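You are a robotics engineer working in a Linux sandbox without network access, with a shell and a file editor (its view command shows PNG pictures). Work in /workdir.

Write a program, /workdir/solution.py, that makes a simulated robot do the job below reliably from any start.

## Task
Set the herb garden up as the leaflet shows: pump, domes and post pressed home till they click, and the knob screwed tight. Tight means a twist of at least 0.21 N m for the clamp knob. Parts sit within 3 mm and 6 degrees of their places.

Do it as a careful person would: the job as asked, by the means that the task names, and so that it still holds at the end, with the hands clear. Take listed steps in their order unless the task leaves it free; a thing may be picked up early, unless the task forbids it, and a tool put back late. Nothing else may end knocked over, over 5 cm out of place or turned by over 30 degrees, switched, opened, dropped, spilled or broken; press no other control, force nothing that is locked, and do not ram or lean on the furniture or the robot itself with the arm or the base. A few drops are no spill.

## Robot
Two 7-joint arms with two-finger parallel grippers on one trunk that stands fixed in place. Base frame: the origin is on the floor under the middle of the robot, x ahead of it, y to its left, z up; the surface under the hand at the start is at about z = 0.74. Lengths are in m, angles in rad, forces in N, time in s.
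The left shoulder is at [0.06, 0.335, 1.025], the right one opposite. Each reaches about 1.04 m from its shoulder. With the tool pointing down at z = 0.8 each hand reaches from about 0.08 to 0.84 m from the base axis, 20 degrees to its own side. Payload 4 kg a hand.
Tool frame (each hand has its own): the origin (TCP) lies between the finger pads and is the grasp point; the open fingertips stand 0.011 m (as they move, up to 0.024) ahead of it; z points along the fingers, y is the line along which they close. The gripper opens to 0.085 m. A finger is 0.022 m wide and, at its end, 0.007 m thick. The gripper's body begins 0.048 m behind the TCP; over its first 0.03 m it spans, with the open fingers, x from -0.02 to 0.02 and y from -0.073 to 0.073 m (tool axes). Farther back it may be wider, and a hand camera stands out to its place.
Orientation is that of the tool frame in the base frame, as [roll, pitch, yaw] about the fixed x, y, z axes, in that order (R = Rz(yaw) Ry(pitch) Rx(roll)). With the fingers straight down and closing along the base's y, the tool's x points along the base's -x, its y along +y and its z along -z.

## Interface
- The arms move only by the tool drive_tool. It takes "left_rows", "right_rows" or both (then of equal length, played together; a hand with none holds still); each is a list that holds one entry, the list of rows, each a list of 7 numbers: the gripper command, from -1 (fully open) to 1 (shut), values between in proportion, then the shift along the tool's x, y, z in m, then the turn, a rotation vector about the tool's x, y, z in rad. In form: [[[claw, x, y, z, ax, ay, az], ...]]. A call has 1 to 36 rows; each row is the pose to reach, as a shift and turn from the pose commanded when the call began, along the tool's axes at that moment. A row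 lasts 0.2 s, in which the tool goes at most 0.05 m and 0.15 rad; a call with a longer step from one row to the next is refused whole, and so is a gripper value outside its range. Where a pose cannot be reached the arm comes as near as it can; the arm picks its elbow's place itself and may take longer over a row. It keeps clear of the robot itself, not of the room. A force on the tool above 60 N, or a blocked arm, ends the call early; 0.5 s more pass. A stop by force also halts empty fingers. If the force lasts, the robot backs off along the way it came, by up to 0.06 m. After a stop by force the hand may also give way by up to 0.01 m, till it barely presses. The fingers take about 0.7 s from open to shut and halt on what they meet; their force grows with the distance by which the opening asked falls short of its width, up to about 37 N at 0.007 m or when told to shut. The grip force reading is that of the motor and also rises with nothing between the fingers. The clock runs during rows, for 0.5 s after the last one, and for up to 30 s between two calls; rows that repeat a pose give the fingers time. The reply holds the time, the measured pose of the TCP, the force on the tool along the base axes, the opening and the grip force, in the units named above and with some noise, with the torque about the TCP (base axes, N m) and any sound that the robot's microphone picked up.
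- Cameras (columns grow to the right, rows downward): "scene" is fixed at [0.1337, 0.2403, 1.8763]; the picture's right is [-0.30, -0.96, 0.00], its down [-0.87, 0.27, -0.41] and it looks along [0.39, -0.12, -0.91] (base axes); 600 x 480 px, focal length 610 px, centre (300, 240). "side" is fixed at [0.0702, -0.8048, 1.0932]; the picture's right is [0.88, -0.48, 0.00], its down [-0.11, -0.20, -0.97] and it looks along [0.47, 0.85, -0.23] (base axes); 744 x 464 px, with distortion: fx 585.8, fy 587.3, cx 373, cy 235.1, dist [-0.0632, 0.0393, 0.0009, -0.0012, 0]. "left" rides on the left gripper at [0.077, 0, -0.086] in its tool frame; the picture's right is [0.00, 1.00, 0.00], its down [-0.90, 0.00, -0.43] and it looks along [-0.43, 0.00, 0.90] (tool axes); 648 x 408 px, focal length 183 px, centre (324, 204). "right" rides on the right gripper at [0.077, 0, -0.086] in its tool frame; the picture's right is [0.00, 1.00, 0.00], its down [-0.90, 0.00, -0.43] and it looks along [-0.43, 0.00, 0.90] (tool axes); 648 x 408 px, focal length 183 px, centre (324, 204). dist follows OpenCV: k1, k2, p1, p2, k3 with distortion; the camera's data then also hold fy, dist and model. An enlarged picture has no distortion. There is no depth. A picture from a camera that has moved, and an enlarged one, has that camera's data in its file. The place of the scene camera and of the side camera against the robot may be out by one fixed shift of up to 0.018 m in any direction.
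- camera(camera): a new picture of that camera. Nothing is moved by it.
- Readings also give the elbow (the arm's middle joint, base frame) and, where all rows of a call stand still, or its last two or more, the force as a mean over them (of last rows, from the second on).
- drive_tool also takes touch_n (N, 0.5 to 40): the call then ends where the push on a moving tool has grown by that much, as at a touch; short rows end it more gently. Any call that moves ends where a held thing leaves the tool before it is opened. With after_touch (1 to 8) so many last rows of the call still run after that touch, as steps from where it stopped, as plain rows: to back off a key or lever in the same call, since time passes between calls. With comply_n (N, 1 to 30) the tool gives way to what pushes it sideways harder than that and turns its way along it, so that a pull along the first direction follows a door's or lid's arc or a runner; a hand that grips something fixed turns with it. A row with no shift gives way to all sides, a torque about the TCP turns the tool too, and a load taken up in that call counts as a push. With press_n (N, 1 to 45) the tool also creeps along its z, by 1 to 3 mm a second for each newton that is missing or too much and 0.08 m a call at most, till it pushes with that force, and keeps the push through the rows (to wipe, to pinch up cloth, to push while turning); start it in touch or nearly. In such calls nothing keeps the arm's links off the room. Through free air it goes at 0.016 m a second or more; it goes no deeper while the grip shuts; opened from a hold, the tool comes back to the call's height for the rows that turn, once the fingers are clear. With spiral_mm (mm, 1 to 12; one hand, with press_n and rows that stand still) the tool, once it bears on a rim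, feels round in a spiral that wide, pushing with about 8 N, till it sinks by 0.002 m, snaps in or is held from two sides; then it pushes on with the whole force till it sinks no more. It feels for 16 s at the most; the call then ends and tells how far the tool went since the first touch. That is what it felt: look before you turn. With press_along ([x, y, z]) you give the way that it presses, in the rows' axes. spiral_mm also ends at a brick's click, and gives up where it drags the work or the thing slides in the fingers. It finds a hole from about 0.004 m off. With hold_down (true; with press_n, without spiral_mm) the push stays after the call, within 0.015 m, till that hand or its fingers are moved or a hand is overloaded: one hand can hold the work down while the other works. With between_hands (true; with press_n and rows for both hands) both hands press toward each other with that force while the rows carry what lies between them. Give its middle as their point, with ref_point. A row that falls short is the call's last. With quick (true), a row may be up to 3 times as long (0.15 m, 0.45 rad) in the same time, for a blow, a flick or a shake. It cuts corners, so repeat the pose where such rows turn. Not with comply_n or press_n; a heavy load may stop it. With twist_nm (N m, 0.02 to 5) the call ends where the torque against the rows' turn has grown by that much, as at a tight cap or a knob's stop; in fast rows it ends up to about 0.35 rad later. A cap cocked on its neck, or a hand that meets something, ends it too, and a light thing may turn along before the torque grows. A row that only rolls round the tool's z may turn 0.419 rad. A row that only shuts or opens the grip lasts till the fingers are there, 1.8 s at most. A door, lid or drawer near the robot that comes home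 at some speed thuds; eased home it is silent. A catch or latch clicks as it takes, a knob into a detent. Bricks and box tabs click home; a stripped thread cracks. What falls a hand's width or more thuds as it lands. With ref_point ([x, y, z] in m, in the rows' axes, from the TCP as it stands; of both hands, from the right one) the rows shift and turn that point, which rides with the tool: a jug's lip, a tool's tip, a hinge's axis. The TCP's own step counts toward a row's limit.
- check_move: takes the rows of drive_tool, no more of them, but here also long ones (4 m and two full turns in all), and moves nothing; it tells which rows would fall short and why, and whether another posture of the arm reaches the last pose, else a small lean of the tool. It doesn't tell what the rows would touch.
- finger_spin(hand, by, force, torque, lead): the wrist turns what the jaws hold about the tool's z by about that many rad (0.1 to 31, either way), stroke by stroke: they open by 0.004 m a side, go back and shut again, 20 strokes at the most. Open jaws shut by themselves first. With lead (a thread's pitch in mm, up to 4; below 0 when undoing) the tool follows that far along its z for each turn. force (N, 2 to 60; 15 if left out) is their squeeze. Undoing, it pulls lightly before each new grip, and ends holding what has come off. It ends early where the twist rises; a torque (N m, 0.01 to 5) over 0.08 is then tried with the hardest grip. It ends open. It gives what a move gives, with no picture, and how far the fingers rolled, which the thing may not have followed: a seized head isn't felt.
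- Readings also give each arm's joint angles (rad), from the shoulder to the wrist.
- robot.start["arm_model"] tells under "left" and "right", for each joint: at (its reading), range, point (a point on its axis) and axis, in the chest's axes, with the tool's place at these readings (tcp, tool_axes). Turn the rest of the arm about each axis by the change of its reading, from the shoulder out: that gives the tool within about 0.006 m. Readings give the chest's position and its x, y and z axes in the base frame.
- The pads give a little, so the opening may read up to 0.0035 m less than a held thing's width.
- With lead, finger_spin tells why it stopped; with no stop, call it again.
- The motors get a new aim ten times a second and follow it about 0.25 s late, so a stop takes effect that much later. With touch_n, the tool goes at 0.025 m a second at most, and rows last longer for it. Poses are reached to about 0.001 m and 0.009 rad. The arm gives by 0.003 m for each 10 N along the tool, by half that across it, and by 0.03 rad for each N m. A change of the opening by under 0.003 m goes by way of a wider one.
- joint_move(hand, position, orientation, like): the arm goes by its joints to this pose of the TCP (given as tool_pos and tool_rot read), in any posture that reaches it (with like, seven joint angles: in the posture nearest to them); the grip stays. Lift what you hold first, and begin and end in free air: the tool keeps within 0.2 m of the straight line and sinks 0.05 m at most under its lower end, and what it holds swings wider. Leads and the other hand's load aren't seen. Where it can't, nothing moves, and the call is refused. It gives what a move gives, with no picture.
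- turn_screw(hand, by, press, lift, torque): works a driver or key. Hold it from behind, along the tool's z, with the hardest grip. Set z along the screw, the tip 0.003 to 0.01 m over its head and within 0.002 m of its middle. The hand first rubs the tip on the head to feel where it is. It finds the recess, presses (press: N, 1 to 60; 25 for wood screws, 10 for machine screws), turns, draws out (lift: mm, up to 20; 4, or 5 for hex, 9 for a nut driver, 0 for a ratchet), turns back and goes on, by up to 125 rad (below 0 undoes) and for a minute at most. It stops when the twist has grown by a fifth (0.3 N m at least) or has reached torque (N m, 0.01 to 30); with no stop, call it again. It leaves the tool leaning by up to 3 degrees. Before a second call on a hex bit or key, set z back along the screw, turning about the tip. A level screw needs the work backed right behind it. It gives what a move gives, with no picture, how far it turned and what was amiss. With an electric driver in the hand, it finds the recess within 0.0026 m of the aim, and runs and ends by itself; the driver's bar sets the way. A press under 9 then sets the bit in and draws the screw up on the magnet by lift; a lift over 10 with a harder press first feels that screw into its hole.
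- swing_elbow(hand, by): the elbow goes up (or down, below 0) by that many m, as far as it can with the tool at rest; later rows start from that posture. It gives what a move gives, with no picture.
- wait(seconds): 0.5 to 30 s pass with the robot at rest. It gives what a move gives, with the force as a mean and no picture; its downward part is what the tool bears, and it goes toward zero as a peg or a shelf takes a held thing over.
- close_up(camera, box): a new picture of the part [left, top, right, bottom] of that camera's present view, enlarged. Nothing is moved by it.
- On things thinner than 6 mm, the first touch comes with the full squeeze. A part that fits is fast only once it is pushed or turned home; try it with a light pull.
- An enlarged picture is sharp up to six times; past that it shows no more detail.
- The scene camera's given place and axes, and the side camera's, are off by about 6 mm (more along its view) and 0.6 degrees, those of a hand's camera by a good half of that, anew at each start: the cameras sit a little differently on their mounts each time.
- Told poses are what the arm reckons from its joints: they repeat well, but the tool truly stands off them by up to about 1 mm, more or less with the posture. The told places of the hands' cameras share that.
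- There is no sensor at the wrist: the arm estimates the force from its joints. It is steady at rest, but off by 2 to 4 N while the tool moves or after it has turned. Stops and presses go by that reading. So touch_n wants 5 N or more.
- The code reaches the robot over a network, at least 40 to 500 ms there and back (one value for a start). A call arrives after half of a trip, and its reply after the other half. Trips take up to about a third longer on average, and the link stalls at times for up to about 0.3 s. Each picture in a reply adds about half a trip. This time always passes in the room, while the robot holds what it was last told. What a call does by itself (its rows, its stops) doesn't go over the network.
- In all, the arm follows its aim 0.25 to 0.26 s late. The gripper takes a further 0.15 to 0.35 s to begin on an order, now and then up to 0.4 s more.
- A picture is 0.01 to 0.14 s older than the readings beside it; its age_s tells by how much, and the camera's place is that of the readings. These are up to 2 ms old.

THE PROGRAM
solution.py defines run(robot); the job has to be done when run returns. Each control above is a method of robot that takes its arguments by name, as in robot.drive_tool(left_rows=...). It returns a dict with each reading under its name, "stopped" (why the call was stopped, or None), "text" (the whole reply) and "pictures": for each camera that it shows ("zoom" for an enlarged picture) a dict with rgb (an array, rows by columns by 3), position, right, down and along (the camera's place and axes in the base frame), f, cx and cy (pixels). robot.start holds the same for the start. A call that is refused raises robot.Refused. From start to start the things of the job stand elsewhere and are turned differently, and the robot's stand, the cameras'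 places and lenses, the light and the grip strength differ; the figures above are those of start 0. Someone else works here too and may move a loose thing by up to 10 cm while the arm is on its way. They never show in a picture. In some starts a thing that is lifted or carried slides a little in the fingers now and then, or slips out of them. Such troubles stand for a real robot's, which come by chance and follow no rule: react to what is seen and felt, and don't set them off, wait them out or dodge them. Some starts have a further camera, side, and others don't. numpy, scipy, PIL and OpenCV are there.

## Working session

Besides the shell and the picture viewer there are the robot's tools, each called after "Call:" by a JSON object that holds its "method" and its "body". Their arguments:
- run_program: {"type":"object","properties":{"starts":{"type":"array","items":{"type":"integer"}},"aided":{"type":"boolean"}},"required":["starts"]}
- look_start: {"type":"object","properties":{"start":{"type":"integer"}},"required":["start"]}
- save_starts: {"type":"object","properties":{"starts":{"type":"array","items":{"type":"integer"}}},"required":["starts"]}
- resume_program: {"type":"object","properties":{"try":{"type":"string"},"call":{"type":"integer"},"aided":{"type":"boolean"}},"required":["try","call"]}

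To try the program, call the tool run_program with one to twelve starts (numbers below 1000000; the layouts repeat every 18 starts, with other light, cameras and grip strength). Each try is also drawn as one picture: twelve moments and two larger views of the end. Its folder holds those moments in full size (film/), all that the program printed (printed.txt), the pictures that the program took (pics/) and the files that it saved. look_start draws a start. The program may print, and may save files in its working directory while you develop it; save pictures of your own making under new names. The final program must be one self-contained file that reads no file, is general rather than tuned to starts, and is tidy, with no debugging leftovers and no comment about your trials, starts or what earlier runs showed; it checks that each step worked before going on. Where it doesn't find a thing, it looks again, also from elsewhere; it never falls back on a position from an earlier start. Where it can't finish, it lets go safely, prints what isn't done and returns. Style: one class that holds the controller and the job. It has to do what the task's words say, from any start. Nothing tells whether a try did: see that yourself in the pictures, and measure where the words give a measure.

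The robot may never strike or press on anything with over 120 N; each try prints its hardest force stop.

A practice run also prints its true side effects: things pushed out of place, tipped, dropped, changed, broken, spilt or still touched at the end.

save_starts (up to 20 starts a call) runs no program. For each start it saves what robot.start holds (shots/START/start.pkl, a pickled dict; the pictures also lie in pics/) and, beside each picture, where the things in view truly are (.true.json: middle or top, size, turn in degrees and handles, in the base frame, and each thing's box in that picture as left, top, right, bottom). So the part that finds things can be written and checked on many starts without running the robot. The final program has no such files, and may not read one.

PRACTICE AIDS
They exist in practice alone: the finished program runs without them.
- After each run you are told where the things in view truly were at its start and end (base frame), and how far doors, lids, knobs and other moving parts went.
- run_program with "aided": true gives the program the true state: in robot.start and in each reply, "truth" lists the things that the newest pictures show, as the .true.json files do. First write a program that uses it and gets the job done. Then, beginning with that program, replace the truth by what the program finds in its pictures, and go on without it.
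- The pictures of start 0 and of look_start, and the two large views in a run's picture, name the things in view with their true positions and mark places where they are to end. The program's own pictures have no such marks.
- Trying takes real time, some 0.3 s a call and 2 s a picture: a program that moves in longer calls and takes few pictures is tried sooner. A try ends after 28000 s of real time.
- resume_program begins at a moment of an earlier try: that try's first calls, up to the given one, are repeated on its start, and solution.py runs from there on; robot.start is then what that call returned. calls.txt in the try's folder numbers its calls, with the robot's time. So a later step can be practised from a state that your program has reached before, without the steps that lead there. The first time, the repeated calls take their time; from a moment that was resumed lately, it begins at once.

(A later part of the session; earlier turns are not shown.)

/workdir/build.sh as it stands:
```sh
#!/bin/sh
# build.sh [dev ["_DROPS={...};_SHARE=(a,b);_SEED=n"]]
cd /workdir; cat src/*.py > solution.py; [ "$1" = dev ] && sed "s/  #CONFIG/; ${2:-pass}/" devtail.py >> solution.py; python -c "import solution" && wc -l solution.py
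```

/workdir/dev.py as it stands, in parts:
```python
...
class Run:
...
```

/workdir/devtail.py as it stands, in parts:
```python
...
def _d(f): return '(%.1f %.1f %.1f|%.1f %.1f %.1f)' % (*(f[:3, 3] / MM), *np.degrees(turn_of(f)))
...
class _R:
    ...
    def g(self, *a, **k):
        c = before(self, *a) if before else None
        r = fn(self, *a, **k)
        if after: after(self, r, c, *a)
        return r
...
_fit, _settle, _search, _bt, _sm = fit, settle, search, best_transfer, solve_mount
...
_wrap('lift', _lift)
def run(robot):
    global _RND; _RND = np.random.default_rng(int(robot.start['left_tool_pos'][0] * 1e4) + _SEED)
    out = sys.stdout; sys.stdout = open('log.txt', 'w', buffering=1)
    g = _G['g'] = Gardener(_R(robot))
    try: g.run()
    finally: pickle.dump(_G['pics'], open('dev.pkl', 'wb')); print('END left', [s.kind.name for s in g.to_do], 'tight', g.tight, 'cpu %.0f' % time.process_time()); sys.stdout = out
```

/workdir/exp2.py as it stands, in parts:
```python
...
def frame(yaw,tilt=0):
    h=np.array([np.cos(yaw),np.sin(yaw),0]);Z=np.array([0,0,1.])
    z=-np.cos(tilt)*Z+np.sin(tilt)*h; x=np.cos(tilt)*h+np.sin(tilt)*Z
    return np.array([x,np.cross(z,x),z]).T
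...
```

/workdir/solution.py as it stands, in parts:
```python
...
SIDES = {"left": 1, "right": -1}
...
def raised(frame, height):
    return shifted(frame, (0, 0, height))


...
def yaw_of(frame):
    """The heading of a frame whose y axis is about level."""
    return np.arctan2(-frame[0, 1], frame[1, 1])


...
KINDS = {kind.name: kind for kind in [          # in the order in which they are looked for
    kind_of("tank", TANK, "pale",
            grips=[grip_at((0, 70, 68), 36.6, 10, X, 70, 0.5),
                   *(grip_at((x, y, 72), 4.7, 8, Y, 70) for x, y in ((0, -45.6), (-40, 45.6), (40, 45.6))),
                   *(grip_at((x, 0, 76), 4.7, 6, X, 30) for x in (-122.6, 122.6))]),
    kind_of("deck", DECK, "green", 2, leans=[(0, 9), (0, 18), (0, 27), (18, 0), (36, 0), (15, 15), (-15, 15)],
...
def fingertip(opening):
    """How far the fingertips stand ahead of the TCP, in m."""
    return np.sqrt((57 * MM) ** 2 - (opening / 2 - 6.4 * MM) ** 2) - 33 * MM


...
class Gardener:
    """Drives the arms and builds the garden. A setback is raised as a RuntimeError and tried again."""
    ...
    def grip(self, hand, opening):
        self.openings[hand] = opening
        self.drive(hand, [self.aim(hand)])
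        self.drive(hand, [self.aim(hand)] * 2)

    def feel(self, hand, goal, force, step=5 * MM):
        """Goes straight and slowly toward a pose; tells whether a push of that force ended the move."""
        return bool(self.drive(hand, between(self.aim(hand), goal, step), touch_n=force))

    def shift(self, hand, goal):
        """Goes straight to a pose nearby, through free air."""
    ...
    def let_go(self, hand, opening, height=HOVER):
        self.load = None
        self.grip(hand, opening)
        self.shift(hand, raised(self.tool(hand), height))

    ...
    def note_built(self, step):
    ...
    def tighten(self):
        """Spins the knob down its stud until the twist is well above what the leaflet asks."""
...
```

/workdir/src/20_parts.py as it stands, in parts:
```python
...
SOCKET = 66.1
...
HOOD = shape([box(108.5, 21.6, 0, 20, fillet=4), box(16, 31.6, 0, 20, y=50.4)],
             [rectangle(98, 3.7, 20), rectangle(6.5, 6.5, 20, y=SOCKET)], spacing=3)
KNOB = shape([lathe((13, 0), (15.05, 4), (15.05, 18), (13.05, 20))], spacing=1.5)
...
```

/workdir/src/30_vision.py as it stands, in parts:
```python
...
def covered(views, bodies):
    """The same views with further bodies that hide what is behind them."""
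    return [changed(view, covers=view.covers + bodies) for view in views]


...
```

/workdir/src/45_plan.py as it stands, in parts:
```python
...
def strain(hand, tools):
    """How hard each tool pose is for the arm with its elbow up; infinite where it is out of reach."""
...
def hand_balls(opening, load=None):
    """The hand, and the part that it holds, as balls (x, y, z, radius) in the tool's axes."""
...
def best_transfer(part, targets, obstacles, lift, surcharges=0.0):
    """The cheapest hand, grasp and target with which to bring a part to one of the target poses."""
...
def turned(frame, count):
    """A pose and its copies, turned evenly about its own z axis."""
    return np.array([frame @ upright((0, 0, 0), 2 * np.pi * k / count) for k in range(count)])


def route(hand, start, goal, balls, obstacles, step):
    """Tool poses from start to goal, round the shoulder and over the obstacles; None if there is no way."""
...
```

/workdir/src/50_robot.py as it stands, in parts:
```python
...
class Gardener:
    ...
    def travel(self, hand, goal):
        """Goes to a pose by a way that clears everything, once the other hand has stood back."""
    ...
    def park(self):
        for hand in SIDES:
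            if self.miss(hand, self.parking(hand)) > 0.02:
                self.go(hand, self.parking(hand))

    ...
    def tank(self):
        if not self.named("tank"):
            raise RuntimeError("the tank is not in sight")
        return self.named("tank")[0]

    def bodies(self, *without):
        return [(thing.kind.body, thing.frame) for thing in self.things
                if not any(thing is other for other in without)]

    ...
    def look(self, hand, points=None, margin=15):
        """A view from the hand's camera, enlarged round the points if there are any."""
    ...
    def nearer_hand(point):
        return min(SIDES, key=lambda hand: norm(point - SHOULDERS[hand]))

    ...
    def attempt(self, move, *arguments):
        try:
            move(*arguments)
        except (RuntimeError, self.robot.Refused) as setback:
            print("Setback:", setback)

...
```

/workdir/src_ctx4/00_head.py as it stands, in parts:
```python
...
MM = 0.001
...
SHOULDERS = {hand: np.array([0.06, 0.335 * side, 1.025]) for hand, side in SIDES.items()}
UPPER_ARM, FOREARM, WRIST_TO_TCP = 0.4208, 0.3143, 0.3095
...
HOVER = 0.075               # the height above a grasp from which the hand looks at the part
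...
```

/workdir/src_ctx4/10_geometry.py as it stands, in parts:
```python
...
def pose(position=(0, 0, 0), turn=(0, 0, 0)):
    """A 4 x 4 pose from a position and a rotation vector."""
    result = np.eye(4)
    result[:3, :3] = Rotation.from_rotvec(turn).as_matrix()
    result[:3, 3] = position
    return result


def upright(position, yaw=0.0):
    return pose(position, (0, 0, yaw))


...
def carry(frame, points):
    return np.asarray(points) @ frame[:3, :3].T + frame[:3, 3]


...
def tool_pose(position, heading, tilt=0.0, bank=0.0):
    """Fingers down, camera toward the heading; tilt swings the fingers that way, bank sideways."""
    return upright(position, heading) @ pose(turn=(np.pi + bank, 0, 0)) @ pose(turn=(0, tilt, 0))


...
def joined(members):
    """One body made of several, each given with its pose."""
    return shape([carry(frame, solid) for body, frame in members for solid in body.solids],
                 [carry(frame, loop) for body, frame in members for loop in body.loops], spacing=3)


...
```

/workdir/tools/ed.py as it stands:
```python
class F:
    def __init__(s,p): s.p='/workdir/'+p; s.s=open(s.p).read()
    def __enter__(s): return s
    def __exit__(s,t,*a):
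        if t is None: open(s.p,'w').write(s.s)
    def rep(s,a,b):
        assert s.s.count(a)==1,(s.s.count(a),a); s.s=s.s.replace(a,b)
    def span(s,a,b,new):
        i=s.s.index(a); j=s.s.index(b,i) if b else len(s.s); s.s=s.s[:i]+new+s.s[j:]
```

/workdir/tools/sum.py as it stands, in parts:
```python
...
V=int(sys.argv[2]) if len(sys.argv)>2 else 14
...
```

```bash
cd /workdir; python - <<'E'
import sys; sys.path.insert(0,'tools')
from ed import F
with F('devtail.py') as f:
    f.rep("""    try: g.run()
""","""    try:
        g.run()
        if g.tight: g.attempt(_final, g)
""")
    f.rep("""def run(robot):
""","""def _final(g):
    hood = g.tank.frame @ g.built[-2].seat; h = g.nearer_hand(hood[:3, 3]); x, y, _ = hood[:3, 3] - SHOULDERS[h]; V = []
    for side in (-1, 1):
        g.travel(h, upright(SHOULDERS[h] * (1, 1, 0), np.arctan2(y, x)) @ tool_pose((min(np.hypot(x, y) - 0.06, 0.55), 0.06 * side, 1.1), 1.0 * side))
        V.append(g.look(h, carry(g.tank.frame, g.tank.kind.body.corners), 10))
    t, s = _fit(covered(V, [(HOOD, hood)]), joined([(b.kind.body, b.seat) for b in g.built[:-3]]), g.tank.frame, (0.004, 0.004, 0, 0, 0, 0.03))
    f, s2 = _fit(covered(V, [(KNOB, hood @ pose((0, SOCKET * MM, 0.02)))]), HOOD, hood, (0.004, 0.004, 0.001, 0.01, 0.01, 0.06))
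    print('  FINAL hood', _d(inv(t @ g.built[-2].seat) @ f), '%.2f %.2f' % (s, s2)); g.park()
def run(robot):
""")
E
cat tools/sum.py; ./build.sh dev "_DROPS={'post':1,'hood':1,'knob':1};_SHARE=(0,0.7)"
```

```text
import sys,re,glob
V=int(sys.argv[2]) if len(sys.argv)>2 else 14
for r in sorted(glob.glob(f'/workdir/runs/{sys.argv[1]}'+('' if 'start' in sys.argv[1] else '*')),key=lambda r:int(r.split('start')[1])):
    print('==',r.split('/')[-1],end=' '); out=[]; t0=p0=None; last=''; n=0; sp=0; inj=0; plan=''
    for l in open(r+'/log.txt'):
        l=l.strip()
        if l.startswith('#'):
            last=l; n+=' 7 [' in l or ' 10 [' in l; sp+='SPIRAL' in l
            if 'limit' in l or 'reach' in l or 'blocked' in l: out.append('\n  '+re.sub(r' (q|F) \[[^]]*\]','',l)[:200]+'\n')
        m=re.match(r'#(\d+) t([\d.]+).*?(\[.*?\])',last)
        if l.startswith('PLAN') and 'NONE' not in l: plan=re.match(r'PLAN (\w+) .*? l(\d+).*tilt (\S+) to \[\S+ \S+ (\d+).*l(\d+)',l)
        if l.startswith('TAKE'):
            t0=float(m[2]); p0=eval(m[3]); n=sp=0
            if 'False' in l: out.append('?')
            elif plan[1]=='tank': out.append('pull')
            elif int(plan[2])>8 or int(plan[4])<745: out.append('(%s l%s>%s t%s)'%(plan[1],plan[2],plan[5],plan[3]))
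        if l.startswith('PUSH'): w=l.split(); out.append(w[1][:2].upper()+('' if w[2]=='True' else '-FAIL#'+m[1])+(f'*{n}' if n>1 else '')+'@'*sp); n=sp=0
        if l.startswith('PLAN') and 'NONE' in l: out.append('none:'+l.split()[1])
        if l.startswith('INJECT'): inj=1
        if l.startswith('Setback'):
            x=' dt %.1f d %s'%(float(m[2])-t0,[round((a-b)*1000) for a,b in zip(eval(m[3]),p0)]) if 'slipped' in l and not inj else ''
            out.append(f'\n  #{m[1]} '+l[9:].replace('slipped out of the fingers','DROP' if inj else 'SLIP').replace('the ','').replace('fingers did not get hold of','miss')[:90]+x); inj=0
        if l.startswith('TRUTH'):
            for a in re.findall(r"\('(\w+)', \[(.*?)\], (\d+), ([\d.]+)\)",l):
                if int(a[2])>4: out.append('<%s %s l%s>'%(a[0],a[1].replace('0.','').replace(',',''),a[2]))
        if l.startswith('search') and ' x3 ' in l:
            a=re.match(r'search (.*) x3 pic (\d+) (?:(\S+)\[.*?l(\d+).*?\](?: ERR\((\S+) (\S+) (\S+))?)?',l)
            out.append('{%s@%s %s'%(a[1][:3],a[2],a[3])+(' l%s e%.0f}'%(a[4],sum(float(x or 0)**2 for x in a.groups()[4:])**.5) if a[3] else '}'))
        if l.startswith(('END','Trace')): out.append(l[:150].replace("'",''))
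    L=' '.join(out).split('\n'); print('\n'.join(x[:420] for x in (L if len(L)<=V else L[:V-1]+['  ...']+L[-1:])))
1662 solution.py
```

Call:
{"method": "run_program", "body": {"starts": [12,14,5,6], "aided": true}}

```text
start 12: the program ran to its end; ended at 1397 s after 480 calls; force stops 0; side effects: herb post is still touched; picture: runs/021_start12/film.png
truly, at the start (base frame, m): herb garden tank middle [0.674, 0.089, 0.78], turned 97.0 degrees; planting deck middle [0.519, 0.396, 0.746], turned -133.0 degrees; net basket middle [0.354, -0.107, 0.765], turned -2.0 degrees; basil seed plug middle [0.528, 0.176, 0.769], turned -20.0 degrees; net basket middle [0.717, -0.23, 0.765], turned -31.0 degrees; basil seed plug middle [0.453, -0.054, 0.769], turned 52.0 degrees; net basket middle [0.632, -0.359, 0.765], turned -79.0 degrees; basil seed plug middle [0.59, -0.217, 0.769], turned 15.0 degrees; grow light hood middle [0.719, 0.37, 0.75], turned -96.0 degrees; water pump middle [0.587, -0.113, 0.755], turned -30.0 degrees; grow dome middle [0.677, -0.13, 0.76], turned -16.0 degrees; grow dome middle [0.541, -0.353, 0.76], turned -151.0 degrees; grow dome middle [0.722, -0.333, 0.76], turned -153.0 degrees; lamp post middle [0.846, 0.298, 0.847], turned -65.0 degrees; clamp knob middle [0.524, -0.109, 0.75], turned -111.0 degrees
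truly, at the end (base frame, m): herb garden tank middle [0.658, 0.089, 0.78], turned 97.0 degrees; planting deck middle [0.675, 0.091, 0.814], turned -83.0 degrees; net basket middle [0.667, 0.165, 0.809], turned -4.0 degrees; basil seed plug middle [0.668, 0.164, 0.817], turned -4.0 degrees; net basket middle [0.674, 0.091, 0.809], turned -9.0 degrees; basil seed plug middle [0.674, 0.091, 0.817], turned 29.0 degrees; net basket middle [0.683, 0.017, 0.809], turned -27.0 degrees; basil seed plug middle [0.682, 0.016, 0.817], turned 37.0 degrees; grow light hood middle [0.719, 0.37, 0.75], turned -96.0 degrees; water pump middle [0.68, 0.054, 0.763], turned -83.0 degrees; grow dome middle [0.667, 0.165, 0.843], turned -33.0 degrees; grow dome middle [0.683, 0.017, 0.843], turned -83.0 degrees; grow dome middle [0.674, 0.091, 0.843], turned -131.0 degrees; lamp post middle [0.2, 0.598, 1.077], turned -117.0 degrees; clamp knob middle [0.524, -0.109, 0.75], turned -111.0 degrees

start 14: the program ran to its end; ended at 743 s after 300 calls; force stops 0; side effects: herb post on the floor; picture: runs/021_start14/film.png
truly, at the start (base frame, m): herb garden tank middle [0.637, -0.008, 0.78], turned -2.0 degrees; planting deck middle [0.471, 0.4, 0.746], turned -122.0 degrees; net basket middle [0.683, -0.334, 0.765], turned -68.0 degrees; basil seed plug middle [0.573, 0.165, 0.769], turned -157.0 degrees; net basket middle [0.397, -0.037, 0.765], turned 176.0 degrees; basil seed plug middle [0.777, -0.294, 0.769], turned 12.0 degrees; net basket middle [0.52, -0.188, 0.765], turned 55.0 degrees; basil seed plug middle [0.709, -0.231, 0.769], turned -83.0 degrees; grow light hood middle [0.751, 0.425, 0.75], turned -73.0 degrees; water pump middle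 [0.475, 0.018, 0.755], turned 179.0 degrees; grow dome middle [0.753, 0.112, 0.76], turned -83.0 degrees; grow dome middle [0.666, -0.164, 0.76], turned -10.0 degrees; grow dome middle [0.57, -0.298, 0.76], turned -99.0 degrees; lamp post middle [0.879, 0.241, 0.847], turned -66.0 degrees; clamp knob middle [0.393, 0.076, 0.75], turned -97.0 degrees
truly, at the end (base frame, m): herb garden tank middle [0.603, -0.009, 0.78], turned -1.0 degrees; planting deck middle [0.604, -0.027, 0.814], turned 179.0 degrees; net basket middle [0.679, -0.028, 0.809], turned -23.0 degrees; basil seed plug middle [0.529, -0.025, 0.817], turned -159.0 degrees; net basket middle [0.529, -0.025, 0.809], turned -170.0 degrees; basil seed plug middle [0.68, -0.029, 0.817], turned 42.0 degrees; net basket middle [0.604, -0.027, 0.809], turned 69.0 degrees; basil seed plug middle [0.605, -0.027, 0.817], turned -68.0 degrees; grow light hood middle [0.751, 0.425, 0.75], turned -73.0 degrees; water pump middle [0.565, -0.027, 0.763], turned 179.0 degrees; grow dome middle [0.529, -0.025, 0.843], turned -84.0 degrees; grow dome middle [0.604, -0.027, 0.843], turned -11.0 degrees; grow dome middle [0.679, -0.028, 0.843], turned -41.0 degrees; lamp post middle [0.159, 0.598, 0.01], turned 133.0 degrees; clamp knob middle [0.393, 0.076, 0.75], turned -97.0 degrees

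start 5: the program ran to its end; ended at 1165 s after 392 calls; force stops 0; side effects: none; picture: runs/021_start5/film.png
truly, at the start (base frame, m): herb garden tank middle [0.739, 0.143, 0.78], turned -89.0 degrees; planting deck middle [0.45, 0.421, 0.746], turned 147.0 degrees; net basket middle [0.824, -0.057, 0.765], turned 83.0 degrees; basil seed plug middle [0.46, 0.221, 0.769], turned -60.0 degrees; net basket middle [0.595, -0.051, 0.765], turned -124.0 degrees; basil seed plug middle [0.51, 0.044, 0.769], turned 149.0 degrees; net basket middle [0.422, -0.17, 0.765], turned 163.0 degrees; basil seed plug middle [0.723, -0.184, 0.769], turned 152.0 degrees; grow light hood middle [0.759, 0.483, 0.75], turned -112.0 degrees; water pump middle [0.622, 0.143, 0.755], turned -115.0 degrees; grow dome middle [0.64, -0.245, 0.76], turned -137.0 degrees; grow dome middle [0.766, -0.292, 0.76], turned -38.0 degrees; grow dome middle [0.874, -0.201, 0.76], turned 67.0 degrees; lamp post middle [0.864, 0.276, 0.847], turned -82.0 degrees; clamp knob middle [0.655, -0.122, 0.75], turned 8.0 degrees
truly, at the end (base frame, m): herb garden tank middle [0.614, 0.166, 0.78], turned -89.0 degrees; planting deck middle [0.597, 0.167, 0.814], turned 91.0 degrees; net basket middle [0.597, 0.167, 0.809], turned 100.0 degrees; basil seed plug middle [0.597, 0.243, 0.817], turned -44.0 degrees; net basket middle [0.596, 0.242, 0.809], turned -138.0 degrees; basil seed plug middle [0.598, 0.167, 0.817], turned 150.0 degrees; net basket middle [0.598, 0.092, 0.809], turned -151.0 degrees; basil seed plug middle [0.599, 0.093, 0.817], turned -162.0 degrees; grow light hood middle [0.626, 0.168, 0.965], turned -91.0 degrees; water pump middle [0.595, 0.204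, 0.763], turned -89.0 degrees; grow dome middle [0.597, 0.167, 0.843], turned -121.0 degrees; grow dome middle [0.598, 0.092, 0.843], turned 9.0 degrees; grow dome middle [0.596, 0.242, 0.843], turned 98.0 degrees; lamp post middle [0.662, 0.167, 0.887], turned 0.0 degrees; clamp knob middle [0.662, 0.167, 0.985], turned 75.0 degrees

start 6: the program ran to its end; ended at 694 s after 283 calls; force stops 0; side effects: herb post is still touched; picture: runs/021_start6/film.png
truly, at the start (base frame, m): herb garden tank middle [0.666, 0.111, 0.78], turned -88.0 degrees; planting deck middle [0.385, 0.286, 0.746], turned 162.0 degrees; net basket middle [0.505, 0.158, 0.765], turned 105.0 degrees; basil seed plug middle [0.472, -0.159, 0.769], turned 167.0 degrees; net basket middle [0.503, 0.04, 0.765], turned 2.0 degrees; basil seed plug middle [0.375, -0.254, 0.769], turned -60.0 degrees; net basket middle [0.592, -0.283, 0.765], turned 94.0 degrees; basil seed plug middle [0.651, -0.117, 0.769], turned 90.0 degrees; grow light hood middle [0.488, 0.519, 0.75], turned -50.0 degrees; water pump middle [0.467, -0.046, 0.755], turned -63.0 degrees; grow dome middle [0.768, -0.27, 0.76], turned 56.0 degrees; grow dome middle [0.746, -0.092, 0.76], turned 29.0 degrees; grow dome middle [0.567, -0.13, 0.76], turned -177.0 degrees; lamp post middle [0.734, 0.335, 0.847], turned -119.0 degrees; clamp knob middle [0.388, 0.12, 0.75], turned 175.0 degrees
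truly, at the end (base frame, m): herb garden tank middle [0.599, 0.111, 0.78], turned -87.0 degrees; planting deck middle [0.582, 0.111, 0.814], turned 93.0 degrees; net basket middle [0.579, 0.186, 0.809], turned 115.0 degrees; basil seed plug middle [0.581, 0.11, 0.817], turned -162.0 degrees; net basket middle [0.581, 0.111, 0.809], turned 6.0 degrees; basil seed plug middle [0.586, 0.037, 0.817], turned 3.0 degrees; net basket middle [0.586, 0.036, 0.809], turned 67.0 degrees; basil seed plug middle [0.579, 0.186, 0.817], turned 99.0 degrees; grow light hood middle [0.488, 0.519, 0.75], turned -50.0 degrees; water pump middle [0.58, 0.148, 0.763], turned -88.0 degrees; grow dome middle [0.586, 0.036, 0.843], turned 44.0 degrees; grow dome middle [0.579, 0.186, 0.843], turned 40.0 degrees; grow dome middle [0.581, 0.111, 0.843], turned -156.0 degrees; lamp post middle [0.203, 0.604, 1.081], turned -117.0 degrees; clamp knob middle [0.388, 0.12, 0.75], turned 175.0 degrees
```

```bash
cd /workdir; python tools/sum.py 021 9; grep FINAL runs/021*/log.txt
```

```text
== 021_start5 PU@ DE BA BA BA PL PL PL ? ? DO DO DO pull 
  #259 post DROP <post 726 247 788 l67> {pos@271 0.76 l67 e1} {pac@271 0.33 l0 e0} (post l67>0 t25>-42) PO 
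  #300 hood DROP {hoo@312 0.88 l0 e1} HO*2 
  #343 knob DROP {kno@355 0.64 l0 e1} KN@ END left [] tight True cpu 253
== 021_start6 PU DE BA BA BA PL PL PL DO DO DO pull 
  #248 post DROP <post 678 213 786 l68> {pos@260 0.75 l69 e1} {pac@260 0.36 l0 e0} (post l69>0 t12>-57) 
  #268 left hand did not get through: no free way 
  #270 left hand did not get through: no free way 
  #272 left hand did not get through: no free way 
  #274 left hand did not get through: no free way 
  #276 left hand did not get through: no free way 
  #278 left hand did not get through: no free way 
  ...
  #282 left hand did not get through: no free way END left [post, hood, knob] tight False cpu 214
== 021_start12 PU DE BA BA BA PL PL PL DO DO DO pull 
  #251 post DROP <post 764 151 75 l90> {pos@263 0.75 l91 e4} {pac@263 0.33 l0 e0} none:post none:post 
  #262 no hand can get at post <post 764 151 75 l90> {pos@275 0.74 l90 e2} {pac@275 0.35 l0 e0} none:post none:post 
  #274 no hand can get at post <post 764 151 75 l90> {pos@287 0.70 l90 e17} {pac@287 0.35 l0 e0} ? (post l90>0 t-36>53) PO-FAIL#331*15 PO-FAIL#365*15 PO-FAIL#399*15 PO-FAIL#433*15 
  #434 post does not go onto its seat 
  #451 miss post <post 954 273 752 l91> {pos@463 0.83 l90 e3} {pac@463 0.42 l0 e0} (post l90>0 t50>-40) 
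  #471 left hand did not get through: no free way 
  #471 left hand did not get through: no free way 
  ...
  #479 left hand did not get through: no free way END left [post, hood, knob] tight False cpu 482
== 021_start14 none:pump (pump l0>0 t0>-0) PU DE 
  #92 miss basket {bas@104 0.81 l0 e1} BA BA BA PL PL PL DO DO DO pull 
  #282 left hand did not get through: no free way 
  #282 left hand did not get through: no free way 
  #284 left hand did not get through: no free way 
  #286 left hand did not get through: no free way 
  #288 left hand did not get through: no free way 
  #290 left hand did not get through: no free way 
  ...
  #300 post DROP END left [post, hood, knob] tight False cpu 106
runs/021_start5/log.txt:  FINAL hood (-3.4 -0.0 -2.2|0.9 -0.3 -2.4) 0.42 0.71
```

```bash
cd /workdir; tail -22 runs/021_start5/log.txt | grep -n "finge\|FINAL" | cut -c1-120; python - <<'E'
import sys; sys.path.insert(0,'/workdir')
from dev import *
R=Run('021_start5'); I=R.info[max(R.info)]
open('/tmp/state.txt','w').write('_M=%r\n_T=%r\n'%({k:v.tolist() for k,v in I['mounts'].items()},[f.tolist() for n,f in I['things'] if n=='tank'][0]))
E
cat src/*.py /tmp/state.txt > solution.py; cat >> solution.py <<'E'
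np.set_printoptions(precision=2,suppress=True)
def run(robot):
    g=Gardener(robot); g.mounts={k:np.array(v) for k,v in _M.items()}; g.stuck=set()
    robot.start['pictures']={h:robot.camera(camera=h)['pictures'][h] for h in SIDES}
    g.things=[Record(kind=KINDS['tank'],frame=np.array(_T))]
    for s in list(g.to_do): g.note_built(s)
    def tr(tag,h='left'):
        r=robot.camera(camera=h); T={t['name'].split()[-1]:t for t in r['truth']}
        print(tag,*[(n,T[n]['centre'],T[n]['yaw'],T[n]['tilt']) for n in('tank','hood','knob') if n in T],'F',g.reading[h+'_contact_force'],'T',g.reading[h+'_wrist_torque'],g.reading['stopped'],g.reading.get('heard'))
    hood=g.tank.frame@g.built[-2].seat; piv=hood@pose((0,SOCKET*MM,0)); hood=piv@pose(turn=(0,0,-.04))@inv(piv)@hood
    h='left'; t=tool_pose(carry(hood,(0,0,0.010+fingertip(.044))),yaw_of(hood)+np.pi)
    g.openings[h]=.062; g.travel(h,raised(t,.06)); tr('above'); g.feel(h,t,12); g.grip(h,0); tr('grip')
    for a in (1,2,3,4,5,6,7,4,2.3):
        g.shift(h,piv@pose(turn=(0,0,np.radians(a)))@inv(piv)@t); tr(a)
    g.let_go(h,.062); tr('free')
    g.tighten(); tr('tight'); 
E
```

```text
8:      #379 t1021.4 l finge 0  [0.6625, 0.1671, 1.0024] F [2.5, 3.9, 4.1] w 0.0445 q [ 0.1  0.9 -0.6  0.8  0.5  1.6  2.
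10:      #381 t1091.9 l finge 0  [0.6621, 0.1666, 1.0018] F [-1.0, -1.3, -2.0] w 0.0452 q [ 0.1  0.9 -0.5  0.7  0.4  1.6
12:      #383 t1141.0 l finge 0  [0.6617, 0.1672, 1.0038] F [-1.2, -3.3, -0.2] w 0.046 q [ 0.3  0.8  0.1  0.7 -0.   1.6 
20:  FINAL hood (-3.4 -0.0 -2.2|0.9 -0.3 -2.4) 0.42 0.71
```

Call:
{"method": "resume_program", "body": {"try": "021_start5", "call": 392, "aided": true}}

```text
start 5: the program ran to its end; ended at 1221 s after 41 calls; force stops 1, the hardest at 69 N; side effects: none; picture: runs/022_start5/film.png
truly, at the start (base frame, m): herb garden tank middle [0.739, 0.143, 0.78], turned -89.0 degrees; planting deck middle [0.45, 0.421, 0.746], turned 147.0 degrees; net basket middle [0.824, -0.057, 0.765], turned 83.0 degrees; basil seed plug middle [0.46, 0.221, 0.769], turned -60.0 degrees; net basket middle [0.595, -0.051, 0.765], turned -124.0 degrees; basil seed plug middle [0.51, 0.044, 0.769], turned 149.0 degrees; net basket middle [0.422, -0.17, 0.765], turned 163.0 degrees; basil seed plug middle [0.723, -0.184, 0.769], turned 152.0 degrees; grow light hood middle [0.759, 0.483, 0.75], turned -112.0 degrees; water pump middle [0.622, 0.143, 0.755], turned -115.0 degrees; grow dome middle [0.64, -0.245, 0.76], turned -137.0 degrees; grow dome middle [0.766, -0.292, 0.76], turned -38.0 degrees; grow dome middle [0.874, -0.201, 0.76], turned 67.0 degrees; lamp post middle [0.864, 0.276, 0.847], turned -82.0 degrees; clamp knob middle [0.655, -0.122, 0.75], turned 8.0 degrees
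truly, at the end (base frame, m): herb garden tank middle [0.613, 0.166, 0.78], turned -89.0 degrees; planting deck middle [0.596, 0.167, 0.814], turned 91.0 degrees; net basket middle [0.596, 0.167, 0.809], turned 100.0 degrees; basil seed plug middle [0.596, 0.242, 0.817], turned -44.0 degrees; net basket middle [0.595, 0.242, 0.809], turned -138.0 degrees; basil seed plug middle [0.597, 0.167, 0.817], turned 150.0 degrees; net basket middle [0.597, 0.092, 0.809], turned -151.0 degrees; basil seed plug middle [0.596, 0.092, 0.817], turned -149.0 degrees; grow light hood middle [0.625, 0.168, 0.965], turned -91.0 degrees; water pump middle [0.594, 0.204, 0.763], turned -89.0 degrees; grow dome middle [0.596, 0.167, 0.843], turned -121.0 degrees; grow dome middle [0.597, 0.092, 0.843], turned 9.0 degrees; grow dome middle [0.595, 0.242, 0.843], turned 98.0 degrees; lamp post middle [0.661, 0.167, 0.887], turned 0.0 degrees; clamp knob middle [0.661, 0.167, 0.985], turned 75.0 degrees; packing block middle [0.864, 0.276, 0.757], turned -82.0 degrees
above ('tank', [0.614, 0.166, 0.78], -89.0, 0) ('hood', [0.626, 0.168, 0.965], -91.0, 0) ('knob', [0.662, 0.167, 0.985], 75.0, 0) F [-0.7, -1.7, -0.2] T [0.2, -0.46, 0.23] None None
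grip ('tank', [0.612, 0.166, 0.782], -89.0, 2) ('hood', [0.618, 0.168, 0.968], -91.0, 2) ('knob', [0.653, 0.167, 0.989], 75.0, 2) F [6.9, -0.4, 15.3] T [0.13, -0.57, -0.19] None None
1 ('tank', [0.612, 0.166, 0.783], -89.0, 2) ('hood', [0.616, 0.168, 0.968], -91.0, 2) ('knob', [0.651, 0.167, 0.989], 75.0, 2) F [12.4, -0.1, 35.1] T [0.15, -0.56, -0.22] None None
2 ('tank', [0.613, 0.167, 0.78], -89.0, 0) ('hood', [0.625, 0.168, 0.965], -91.0, 0) ('knob', [0.661, 0.167, 0.985], 75.0, 0) F [3.7, 0.7, 8.7] T [0.31, -0.26, -0.03] None None
3 ('tank', [0.613, 0.166, 0.78], -89.0, 0) ('hood', [0.625, 0.168, 0.965], -91.0, 0) ('knob', [0.661, 0.167, 0.985], 75.0, 0) F [3.2, 1.9, 20.1] T [0.26, -0.17, -0.12] None None
4 ('tank', [0.613, 0.166, 0.78], -89.0, 0) ('hood', [0.625, 0.168, 0.965], -91.0, 0) ('knob', [0.661, 0.167, 0.985], 75.0, 0) F [3.7, 5.0, 31.2] T [0.51, -0.2, -0.23] None None
5 ('tank', [0.613, 0.166, 0.78], -89.0, 0) ('hood', [0.625, 0.168, 0.965], -91.0, 0) ('knob', [0.661, 0.167, 0.985], 75.0, 0) F [4.4, 10.1, 42.6] T [0.55, -0.22, -0.25] None None
6 ('tank', [0.613, 0.166, 0.78], -89.0, 0) ('hood', [0.625, 0.167, 0.965], -91.0, 0) ('knob', [0.661, 0.167, 0.985], 75.0, 0) F [3.7, 14.7, 54.2] T [0.75, -0.16, -0.36] None None
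7 ('tank', [0.613, 0.166, 0.78], -89.0, 0) ('hood', [0.625, 0.168, 0.965], -91.0, 0) ('knob', [0.661, 0.167, 0.985], 75.0, 0) F [0.0, 3.9, 13.8] T [0.33, -0.03, -0.03] None None
4 ('tank', [0.613, 0.166, 0.78], -89.0, 0) ('hood', [0.625, 0.168, 0.965], -91.0, 0) ('knob', [0.661, 0.167, 0.985], 75.0, 0) F [0.1, 5.8, 26.0] T [0.29, -0.11, 0.09] None None
2.3 ('tank', [0.613, 0.166, 0.78], -89.0, 0) ('hood', [0.625, 0.168, 0.965], -91.0, 0) ('knob', [0.661, 0.167, 0.985], 75.0, 0) F [2.1, 4.5, 36.5] T [0.51, -0.01, 0.21] None None
free ('tank', [0.613, 0.166, 0.78], -89.0, 0) ('hood', [0.625, 0.168, 0.965], -91.0, 0) ('knob', [0.661, 0.167, 0.985], 75.0, 0) F [-0.8, 0.0, -1.5] T [0.1, -0.12, -0.15] None None
tight ('tank', [0.613, 0.166, 0.78], -89.0, 0) ('hood', [0.625, 0.168, 0.965], -91.0, 0) ('knob', [0.661, 0.167, 0.985], 75.0, 0) F [-1.2, 0.9, -1.5] T [-0.12, -0.13, -0.22] None None
```

```bash
cd /workdir; sed -i 's/carry(hood,(0,0,0.010+fingertip(.044)))/carry(hood,(-0.045,0,0.006+fingertip(.044)))/; s/tr(.above.); g.feel(h,t,12); g.grip/tr("above"); assert not g.feel(h,t,12); g.grip/; s/g.shift(h,piv@pose(turn=(0,0,np.radians(a)))@inv(piv)@t)/g.feel(h,piv@pose(turn=(0,0,np.radians(a)))@inv(piv)@t,15)/' solution.py; tail -8 solution.py
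```

```text
        print(tag,*[(n,T[n]['centre'],T[n]['yaw'],T[n]['tilt']) for n in('tank','hood','knob') if n in T],'F',g.reading[h+'_contact_force'],'T',g.reading[h+'_wrist_torque'],g.reading['stopped'],g.reading.get('heard'))
    hood=g.tank.frame@g.built[-2].seat; piv=hood@pose((0,SOCKET*MM,0)); hood=piv@pose(turn=(0,0,-.04))@inv(piv)@hood
    h='left'; t=tool_pose(carry(hood,(-0.045,0,0.006+fingertip(.044))),yaw_of(hood)+np.pi)
    g.openings[h]=.062; g.travel(h,raised(t,.06)); tr("above"); assert not g.feel(h,t,12); g.grip(h,0); tr('grip')
    for a in (1,2,3,4,5,6,7,4,2.3):
        g.feel(h,piv@pose(turn=(0,0,np.radians(a)))@inv(piv)@t,15); tr(a)
    g.let_go(h,.062); tr('free')
    g.tighten(); tr('tight'); 
```

Call:
{"method": "resume_program", "body": {"try": "021_start5", "call": 392, "aided": true}}

```text
start 5: the program ran to its end; ended at 1216 s after 38 calls; force stops 0; side effects: none; picture: runs/023_start5/film.png
truly, at the start (base frame, m): herb garden tank middle [0.739, 0.143, 0.78], turned -89.0 degrees; planting deck middle [0.45, 0.421, 0.746], turned 147.0 degrees; net basket middle [0.824, -0.057, 0.765], turned 83.0 degrees; basil seed plug middle [0.46, 0.221, 0.769], turned -60.0 degrees; net basket middle [0.595, -0.051, 0.765], turned -124.0 degrees; basil seed plug middle [0.51, 0.044, 0.769], turned 149.0 degrees; net basket middle [0.422, -0.17, 0.765], turned 163.0 degrees; basil seed plug middle [0.723, -0.184, 0.769], turned 152.0 degrees; grow light hood middle [0.759, 0.483, 0.75], turned -112.0 degrees; water pump middle [0.622, 0.143, 0.755], turned -115.0 degrees; grow dome middle [0.64, -0.245, 0.76], turned -137.0 degrees; grow dome middle [0.766, -0.292, 0.76], turned -38.0 degrees; grow dome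 middle [0.874, -0.201, 0.76], turned 67.0 degrees; lamp post middle [0.864, 0.276, 0.847], turned -82.0 degrees; clamp knob middle [0.655, -0.122, 0.75], turned 8.0 degrees
truly, at the end (base frame, m): herb garden tank middle [0.615, 0.167, 0.78], turned -90.0 degrees; planting deck middle [0.598, 0.167, 0.814], turned 90.0 degrees; net basket middle [0.599, 0.167, 0.809], turned 99.0 degrees; net basket middle [0.598, 0.242, 0.809], turned -139.0 degrees; net basket middle [0.598, 0.093, 0.809], turned -152.0 degrees; grow light hood middle [0.627, 0.166, 0.965], turned -89.0 degrees; grow dome middle [0.599, 0.167, 0.843], turned -121.0 degrees; grow dome middle [0.598, 0.093, 0.843], turned 8.0 degrees; grow dome middle [0.598, 0.242, 0.843], turned 97.0 degrees; lamp post middle [0.663, 0.167, 0.887], turned -1.0 degrees; clamp knob middle [0.663, 0.167, 0.985], turned 75.0 degrees; packing block middle [0.864, 0.276, 0.757], turned -82.0 degrees; herb garden leaflet middle [1.015, 0.144, 0.873], turned -90.0 degrees
above ('tank', [0.614, 0.166, 0.78], -89.0, 0) ('hood', [0.626, 0.168, 0.965], -91.0, 0) ('knob', [0.662, 0.167, 0.985], 75.0, 0) F [-1.5, -0.8, 0.1] T [0.14, -0.59, 0.38] None None
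grip ('tank', [0.614, 0.166, 0.78], -89.0, 0) ('hood', [0.626, 0.168, 0.965], -91.0, 0) ('knob', [0.662, 0.167, 0.985], 75.0, 0) F [-1.2, -2.4, -2.0] T [0.28, -0.13, -0.24] None None
1 ('tank', [0.614, 0.166, 0.78], -89.0, 0) ('hood', [0.626, 0.168, 0.965], -91.0, 0) ('knob', [0.662, 0.167, 0.985], 75.0, 0) F [0.4, 2.0, 0.1] T [-0.03, 0.08, -0.27] None None
2 ('tank', [0.614, 0.166, 0.78], -89.0, 0) ('hood', [0.626, 0.167, 0.965], -90.0, 0) ('knob', [0.662, 0.167, 0.985], 76.0, 0) F [0.6, 2.5, 0.2] T [0.24, 0.0, -0.15] None None
3 ('tank', [0.614, 0.166, 0.78], -89.0, 0) ('hood', [0.626, 0.166, 0.965], -89.0, 0) ('knob', [0.662, 0.167, 0.985], 77.0, 0) F [0.2, 3.0, 0.0] T [0.29, 0.04, -0.22] None None
4 ('tank', [0.614, 0.166, 0.78], -89.0, 0) ('hood', [0.626, 0.166, 0.965], -88.0, 0) ('knob', [0.662, 0.167, 0.985], 78.0, 0) F [0.6, 3.3, -0.1] T [0.24, -0.07, -0.36] None None
5 ('tank', [0.614, 0.166, 0.78], -89.0, 0) ('hood', [0.626, 0.165, 0.965], -87.0, 0) ('knob', [0.662, 0.167, 0.985], 79.0, 0) F [0.8, 3.8, -0.2] T [0.27, 0.02, -0.28] None None
6 ('tank', [0.614, 0.166, 0.78], -89.0, 0) ('hood', [0.626, 0.164, 0.965], -86.0, 0) ('knob', [0.662, 0.167, 0.985], 79.0, 0) F [-1.1, 3.2, -0.3] T [0.38, -0.02, -0.33] None None
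7 ('tank', [0.614, 0.166, 0.78], -89.0, 0) ('hood', [0.626, 0.164, 0.965], -85.0, 0) ('knob', [0.662, 0.167, 0.985], 80.0, 0) F [0.5, 3.9, -0.5] T [0.27, 0.18, -0.37] None None
4 ('tank', [0.614, 0.166, 0.78], -89.0, 0) ('hood', [0.626, 0.165, 0.965], -86.0, 0) ('knob', [0.662, 0.167, 0.985], 78.0, 0) F [-1.9, 1.5, -0.4] T [0.22, 0.14, 0.42] None None
2.3 ('tank', [0.615, 0.167, 0.78], -90.0, 0) ('hood', [0.627, 0.166, 0.965], -89.0, 0) ('knob', [0.663, 0.167, 0.985], 76.0, 0) F [-1.5, 1.9, -0.4] T [-0.09, 0.24, 0.46] None None
free ('tank', [0.615, 0.167, 0.78], -90.0, 0) ('hood', [0.627, 0.166, 0.965], -89.0, 0) ('knob', [0.663, 0.167, 0.985], 76.0, 0) F [0.6, 2.1, -0.8] T [-0.22, 0.21, -0.1] None None
tight ('tank', [0.615, 0.167, 0.78], -90.0, 0) ('hood', [0.627, 0.166, 0.965], -89.0, 0) ('knob', [0.663, 0.167, 0.985], 75.0, 0) F [2.7, 0.6, -1.1] T [-0.1, 0.24, -0.04] None None
```

```bash
cd /workdir; grep "PLAN post" runs/021_*/log.txt | grep -v NONE | cut -c1-220; cat > /tmp/rt.py <<'E'
import sys; sys.path.insert(0,'/workdir')
from dev import *
def parts(hand,tools):
    tools = np.reshape(tools, (-1, 4, 4))
    wrist = tools[:, :3, 3] - WRIST_TO_TCP * tools[:, :3, 2]
    arm = wrist - SHOULDERS[hand]
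    length, azimuth = norm(arm, axis=1), np.arctan2(arm[:, 1], arm[:, 0])
    droop = np.arccos(np.clip((FOREARM ** 2 + length ** 2 - UPPER_ARM ** 2) / (2 * FOREARM * length), -1, 1))
    slope = np.arcsin(arm[:, 2] / length) - droop
    forearm = np.c_[np.cos(slope) * np.cos(azimuth), np.cos(slope) * np.sin(azimuth), np.sin(slope)]
    x, y, z = np.einsum("ni,nij->jn", forearm, tools[:, :3, :3])
    return np.c_[length,np.arccos(z),np.arctan2(y,x),strain(hand,tools)].round(2)
for n,c in (('021_start14',275),('021_start6',260)):
    R=Run(n); c=max(k for k in R.info if k<=c); I=R.info[c]
    part=Record(kind=KINDS['post'],frame=[f for k,f in I['things'] if k=='post'][0]); tank=[f for k,f in I['things'] if k=='tank'][0]
    O=R.bodies(c,['post']); t=best_transfer(part,turned(tank@pose((0,SOCKET*MM,.045)),4),O,.093)
    a=raised(part.frame@t.grasp,HOVER); b=raised(t.target@inv(t.hold),.093)
    print(n,t.hand,t.cost,'\n',parts(t.hand,[raised(a,-HOVER),a,b,raised(b,-.093)]))
    print(route(t.hand,a,b,hand_balls(t.grip.width,t),O,.03) is not None, route(t.hand,a,b,hand_balls(t.grip.width,t),[],.03) is not None)
E
python /tmp/rt.py; python -c "
import pickle;s=pickle.load(open('/workdir/shots/0/start.pkl','rb'));print([j['range'] for j in s['arm_model']['left']['joints']] if 'joints' in s['arm_model']['left'] else s['arm_model']['left'])" | cut -c1-900
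```

```text
runs/021_start12/log.txt:  PLAN post [846.4 298.5 746.0|y25.0 l0.0] left grip [  0.   0. 158.] head 25>6 tilt 25>25 to [609.6 84.9 785.0|y6.4 l0.0] cost 1.1 0.1s #239
runs/021_start12/log.txt:  PLAN post [755.6 66.9 749.9|y84.8 l90.0] left grip [  0.   0. 158.] head 85>-83 tilt -36>53 to [609.2 84.3 785.0|y-83.4 l0.0] cost 7.1 0.3s #287
runs/021_start12/log.txt:  PLAN post [758.0 80.3 749.9|y85.0 l90.0] left grip [  0.   0. 158.] head 85>-83 tilt -36>53 to [609.2 84.3 785.0|y-83.4 l0.0] cost 7.1 0.3s #289
runs/021_start12/log.txt:  PLAN post [846.2 298.1 746.0|y25.0 l0.0] left grip [  0.   0. 158.] head 25>7 tilt 25>25 to [609.0 83.7 785.0|y6.7 l0.0] cost 1.1 0.1s #441
runs/021_start12/log.txt:  PLAN post [1033.9 211.4 749.9|y141.6 l90.0] left grip [  0.   0. 105.] head -38>96 tilt 50>-40 to [609.3 84.3 785.0|y-83.6 l0.0] cost 7.5 0.1s #463
runs/021_start14/log.txt:  PLAN post [877.7 238.9 746.0|y25.6 l0.0] left grip [  0.   0. 158.] head -154>89 tilt -50>-50 to [605.4 38.3 785.0|y-90.9 l0.0] cost 2.0 0.1s #272
runs/021_start5/log.txt:  PLAN post [864.7 275.9 746.0|y6.0 l0.0] left grip [  0.   0. 158.] head 6>1 tilt 25>25 to [662.4 167.7 785.0|y0.9 l0.0] cost 1.2 0.1s #247
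runs/021_start5/log.txt:  PLAN post [819.5 261.3 749.6|y-170.9 l67.5] left grip [  0.   0. 158.] head 9>91 tilt 25>-42 to [663.4 167.7 785.0|y-89.0 l0.0] cost 4.5 0.5s #271
runs/021_start6/log.txt:  PLAN post [733.3 333.8 746.0|y62.1 l0.0] left grip [  0.   0. 158.] head -28>3 tilt 12>12 to [647.2 113.7 785.0|y92.6 l0.0] cost 0.1 0.2s #236
runs/021_start6/log.txt:  PLAN post [723.4 295.5 749.2|y-118.6 l69.0] left grip [  0.   0. 105.] head 57>-177 tilt 12>-57 to [648.1 113.9 785.0|y2.6 l0.0] cost 8.2 1.2s #260
021_start14 left 1.9518704191596723 
 [[ 0.63  0.67 -1.64  0.28]
 [ 0.65  0.77 -1.85  0.43]
 [ 0.6   1.31  1.32  0.11]
 [ 0.57  1.18  1.13  0.04]]
False False
{'at': [0.03875, 0.29234, -0.52831, 1.52926, 0.1494, 1.36031, 2.56232], 'range': [[-3.05433, 3.05433], [-2.19911, 2.19911], [-3.05433, 3.05433], [0.03491, 2.53073], [-3.05433, 3.05433], [-2.04204, 2.04204], [-3.05433, 3.05433]], 'point': [[0.06, 0.33, -0.1284], [0.0602, 0.3354, 0.0], [0.121, 0.3394, 0.2015], [0.1783, 0.3317, 0.4038], [0.3456, 0.2146, 0.3612], [0.4321, 0.1577, 0.3391], [0.4321, 0.1576, 0.1716]], 'axis': [[0.0, 0.0, -1.0], [0.0388, 0.9992, 0.0], [0.288, -0.0112, 0.9576], [0.5159, 0.8443, -0.1453], [0.8181, -0.5358, -0.2089], [0.548, 0.8365, 0.0003], [0.0002, 0.0002, -1.0]], 'slides': [False, False, False, False, False, False, False], 'tcp': [0.4321, 0.1576, 0.0296], 'tool_axes': [[-1.0, 0.0007, -0.0002], [0.0007, 1.0, 0.0002], [0.0002, 0.0002, -1.0]]}Traceback (most recent call last):
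  File "/tmp/rt.py", line 15, in <module>
    part=Record(kind=KINDS['post'],frame=[f for k,f in I['things'] if k=='post'][0]); tank=[f for k,f in I['things'] if k=='tank'][0]
                                         ~~~~~~~~~~~~~~~~~~~~~~~~~~~~~~~~~~~~~~~^^^
IndexError: list index out of range
```

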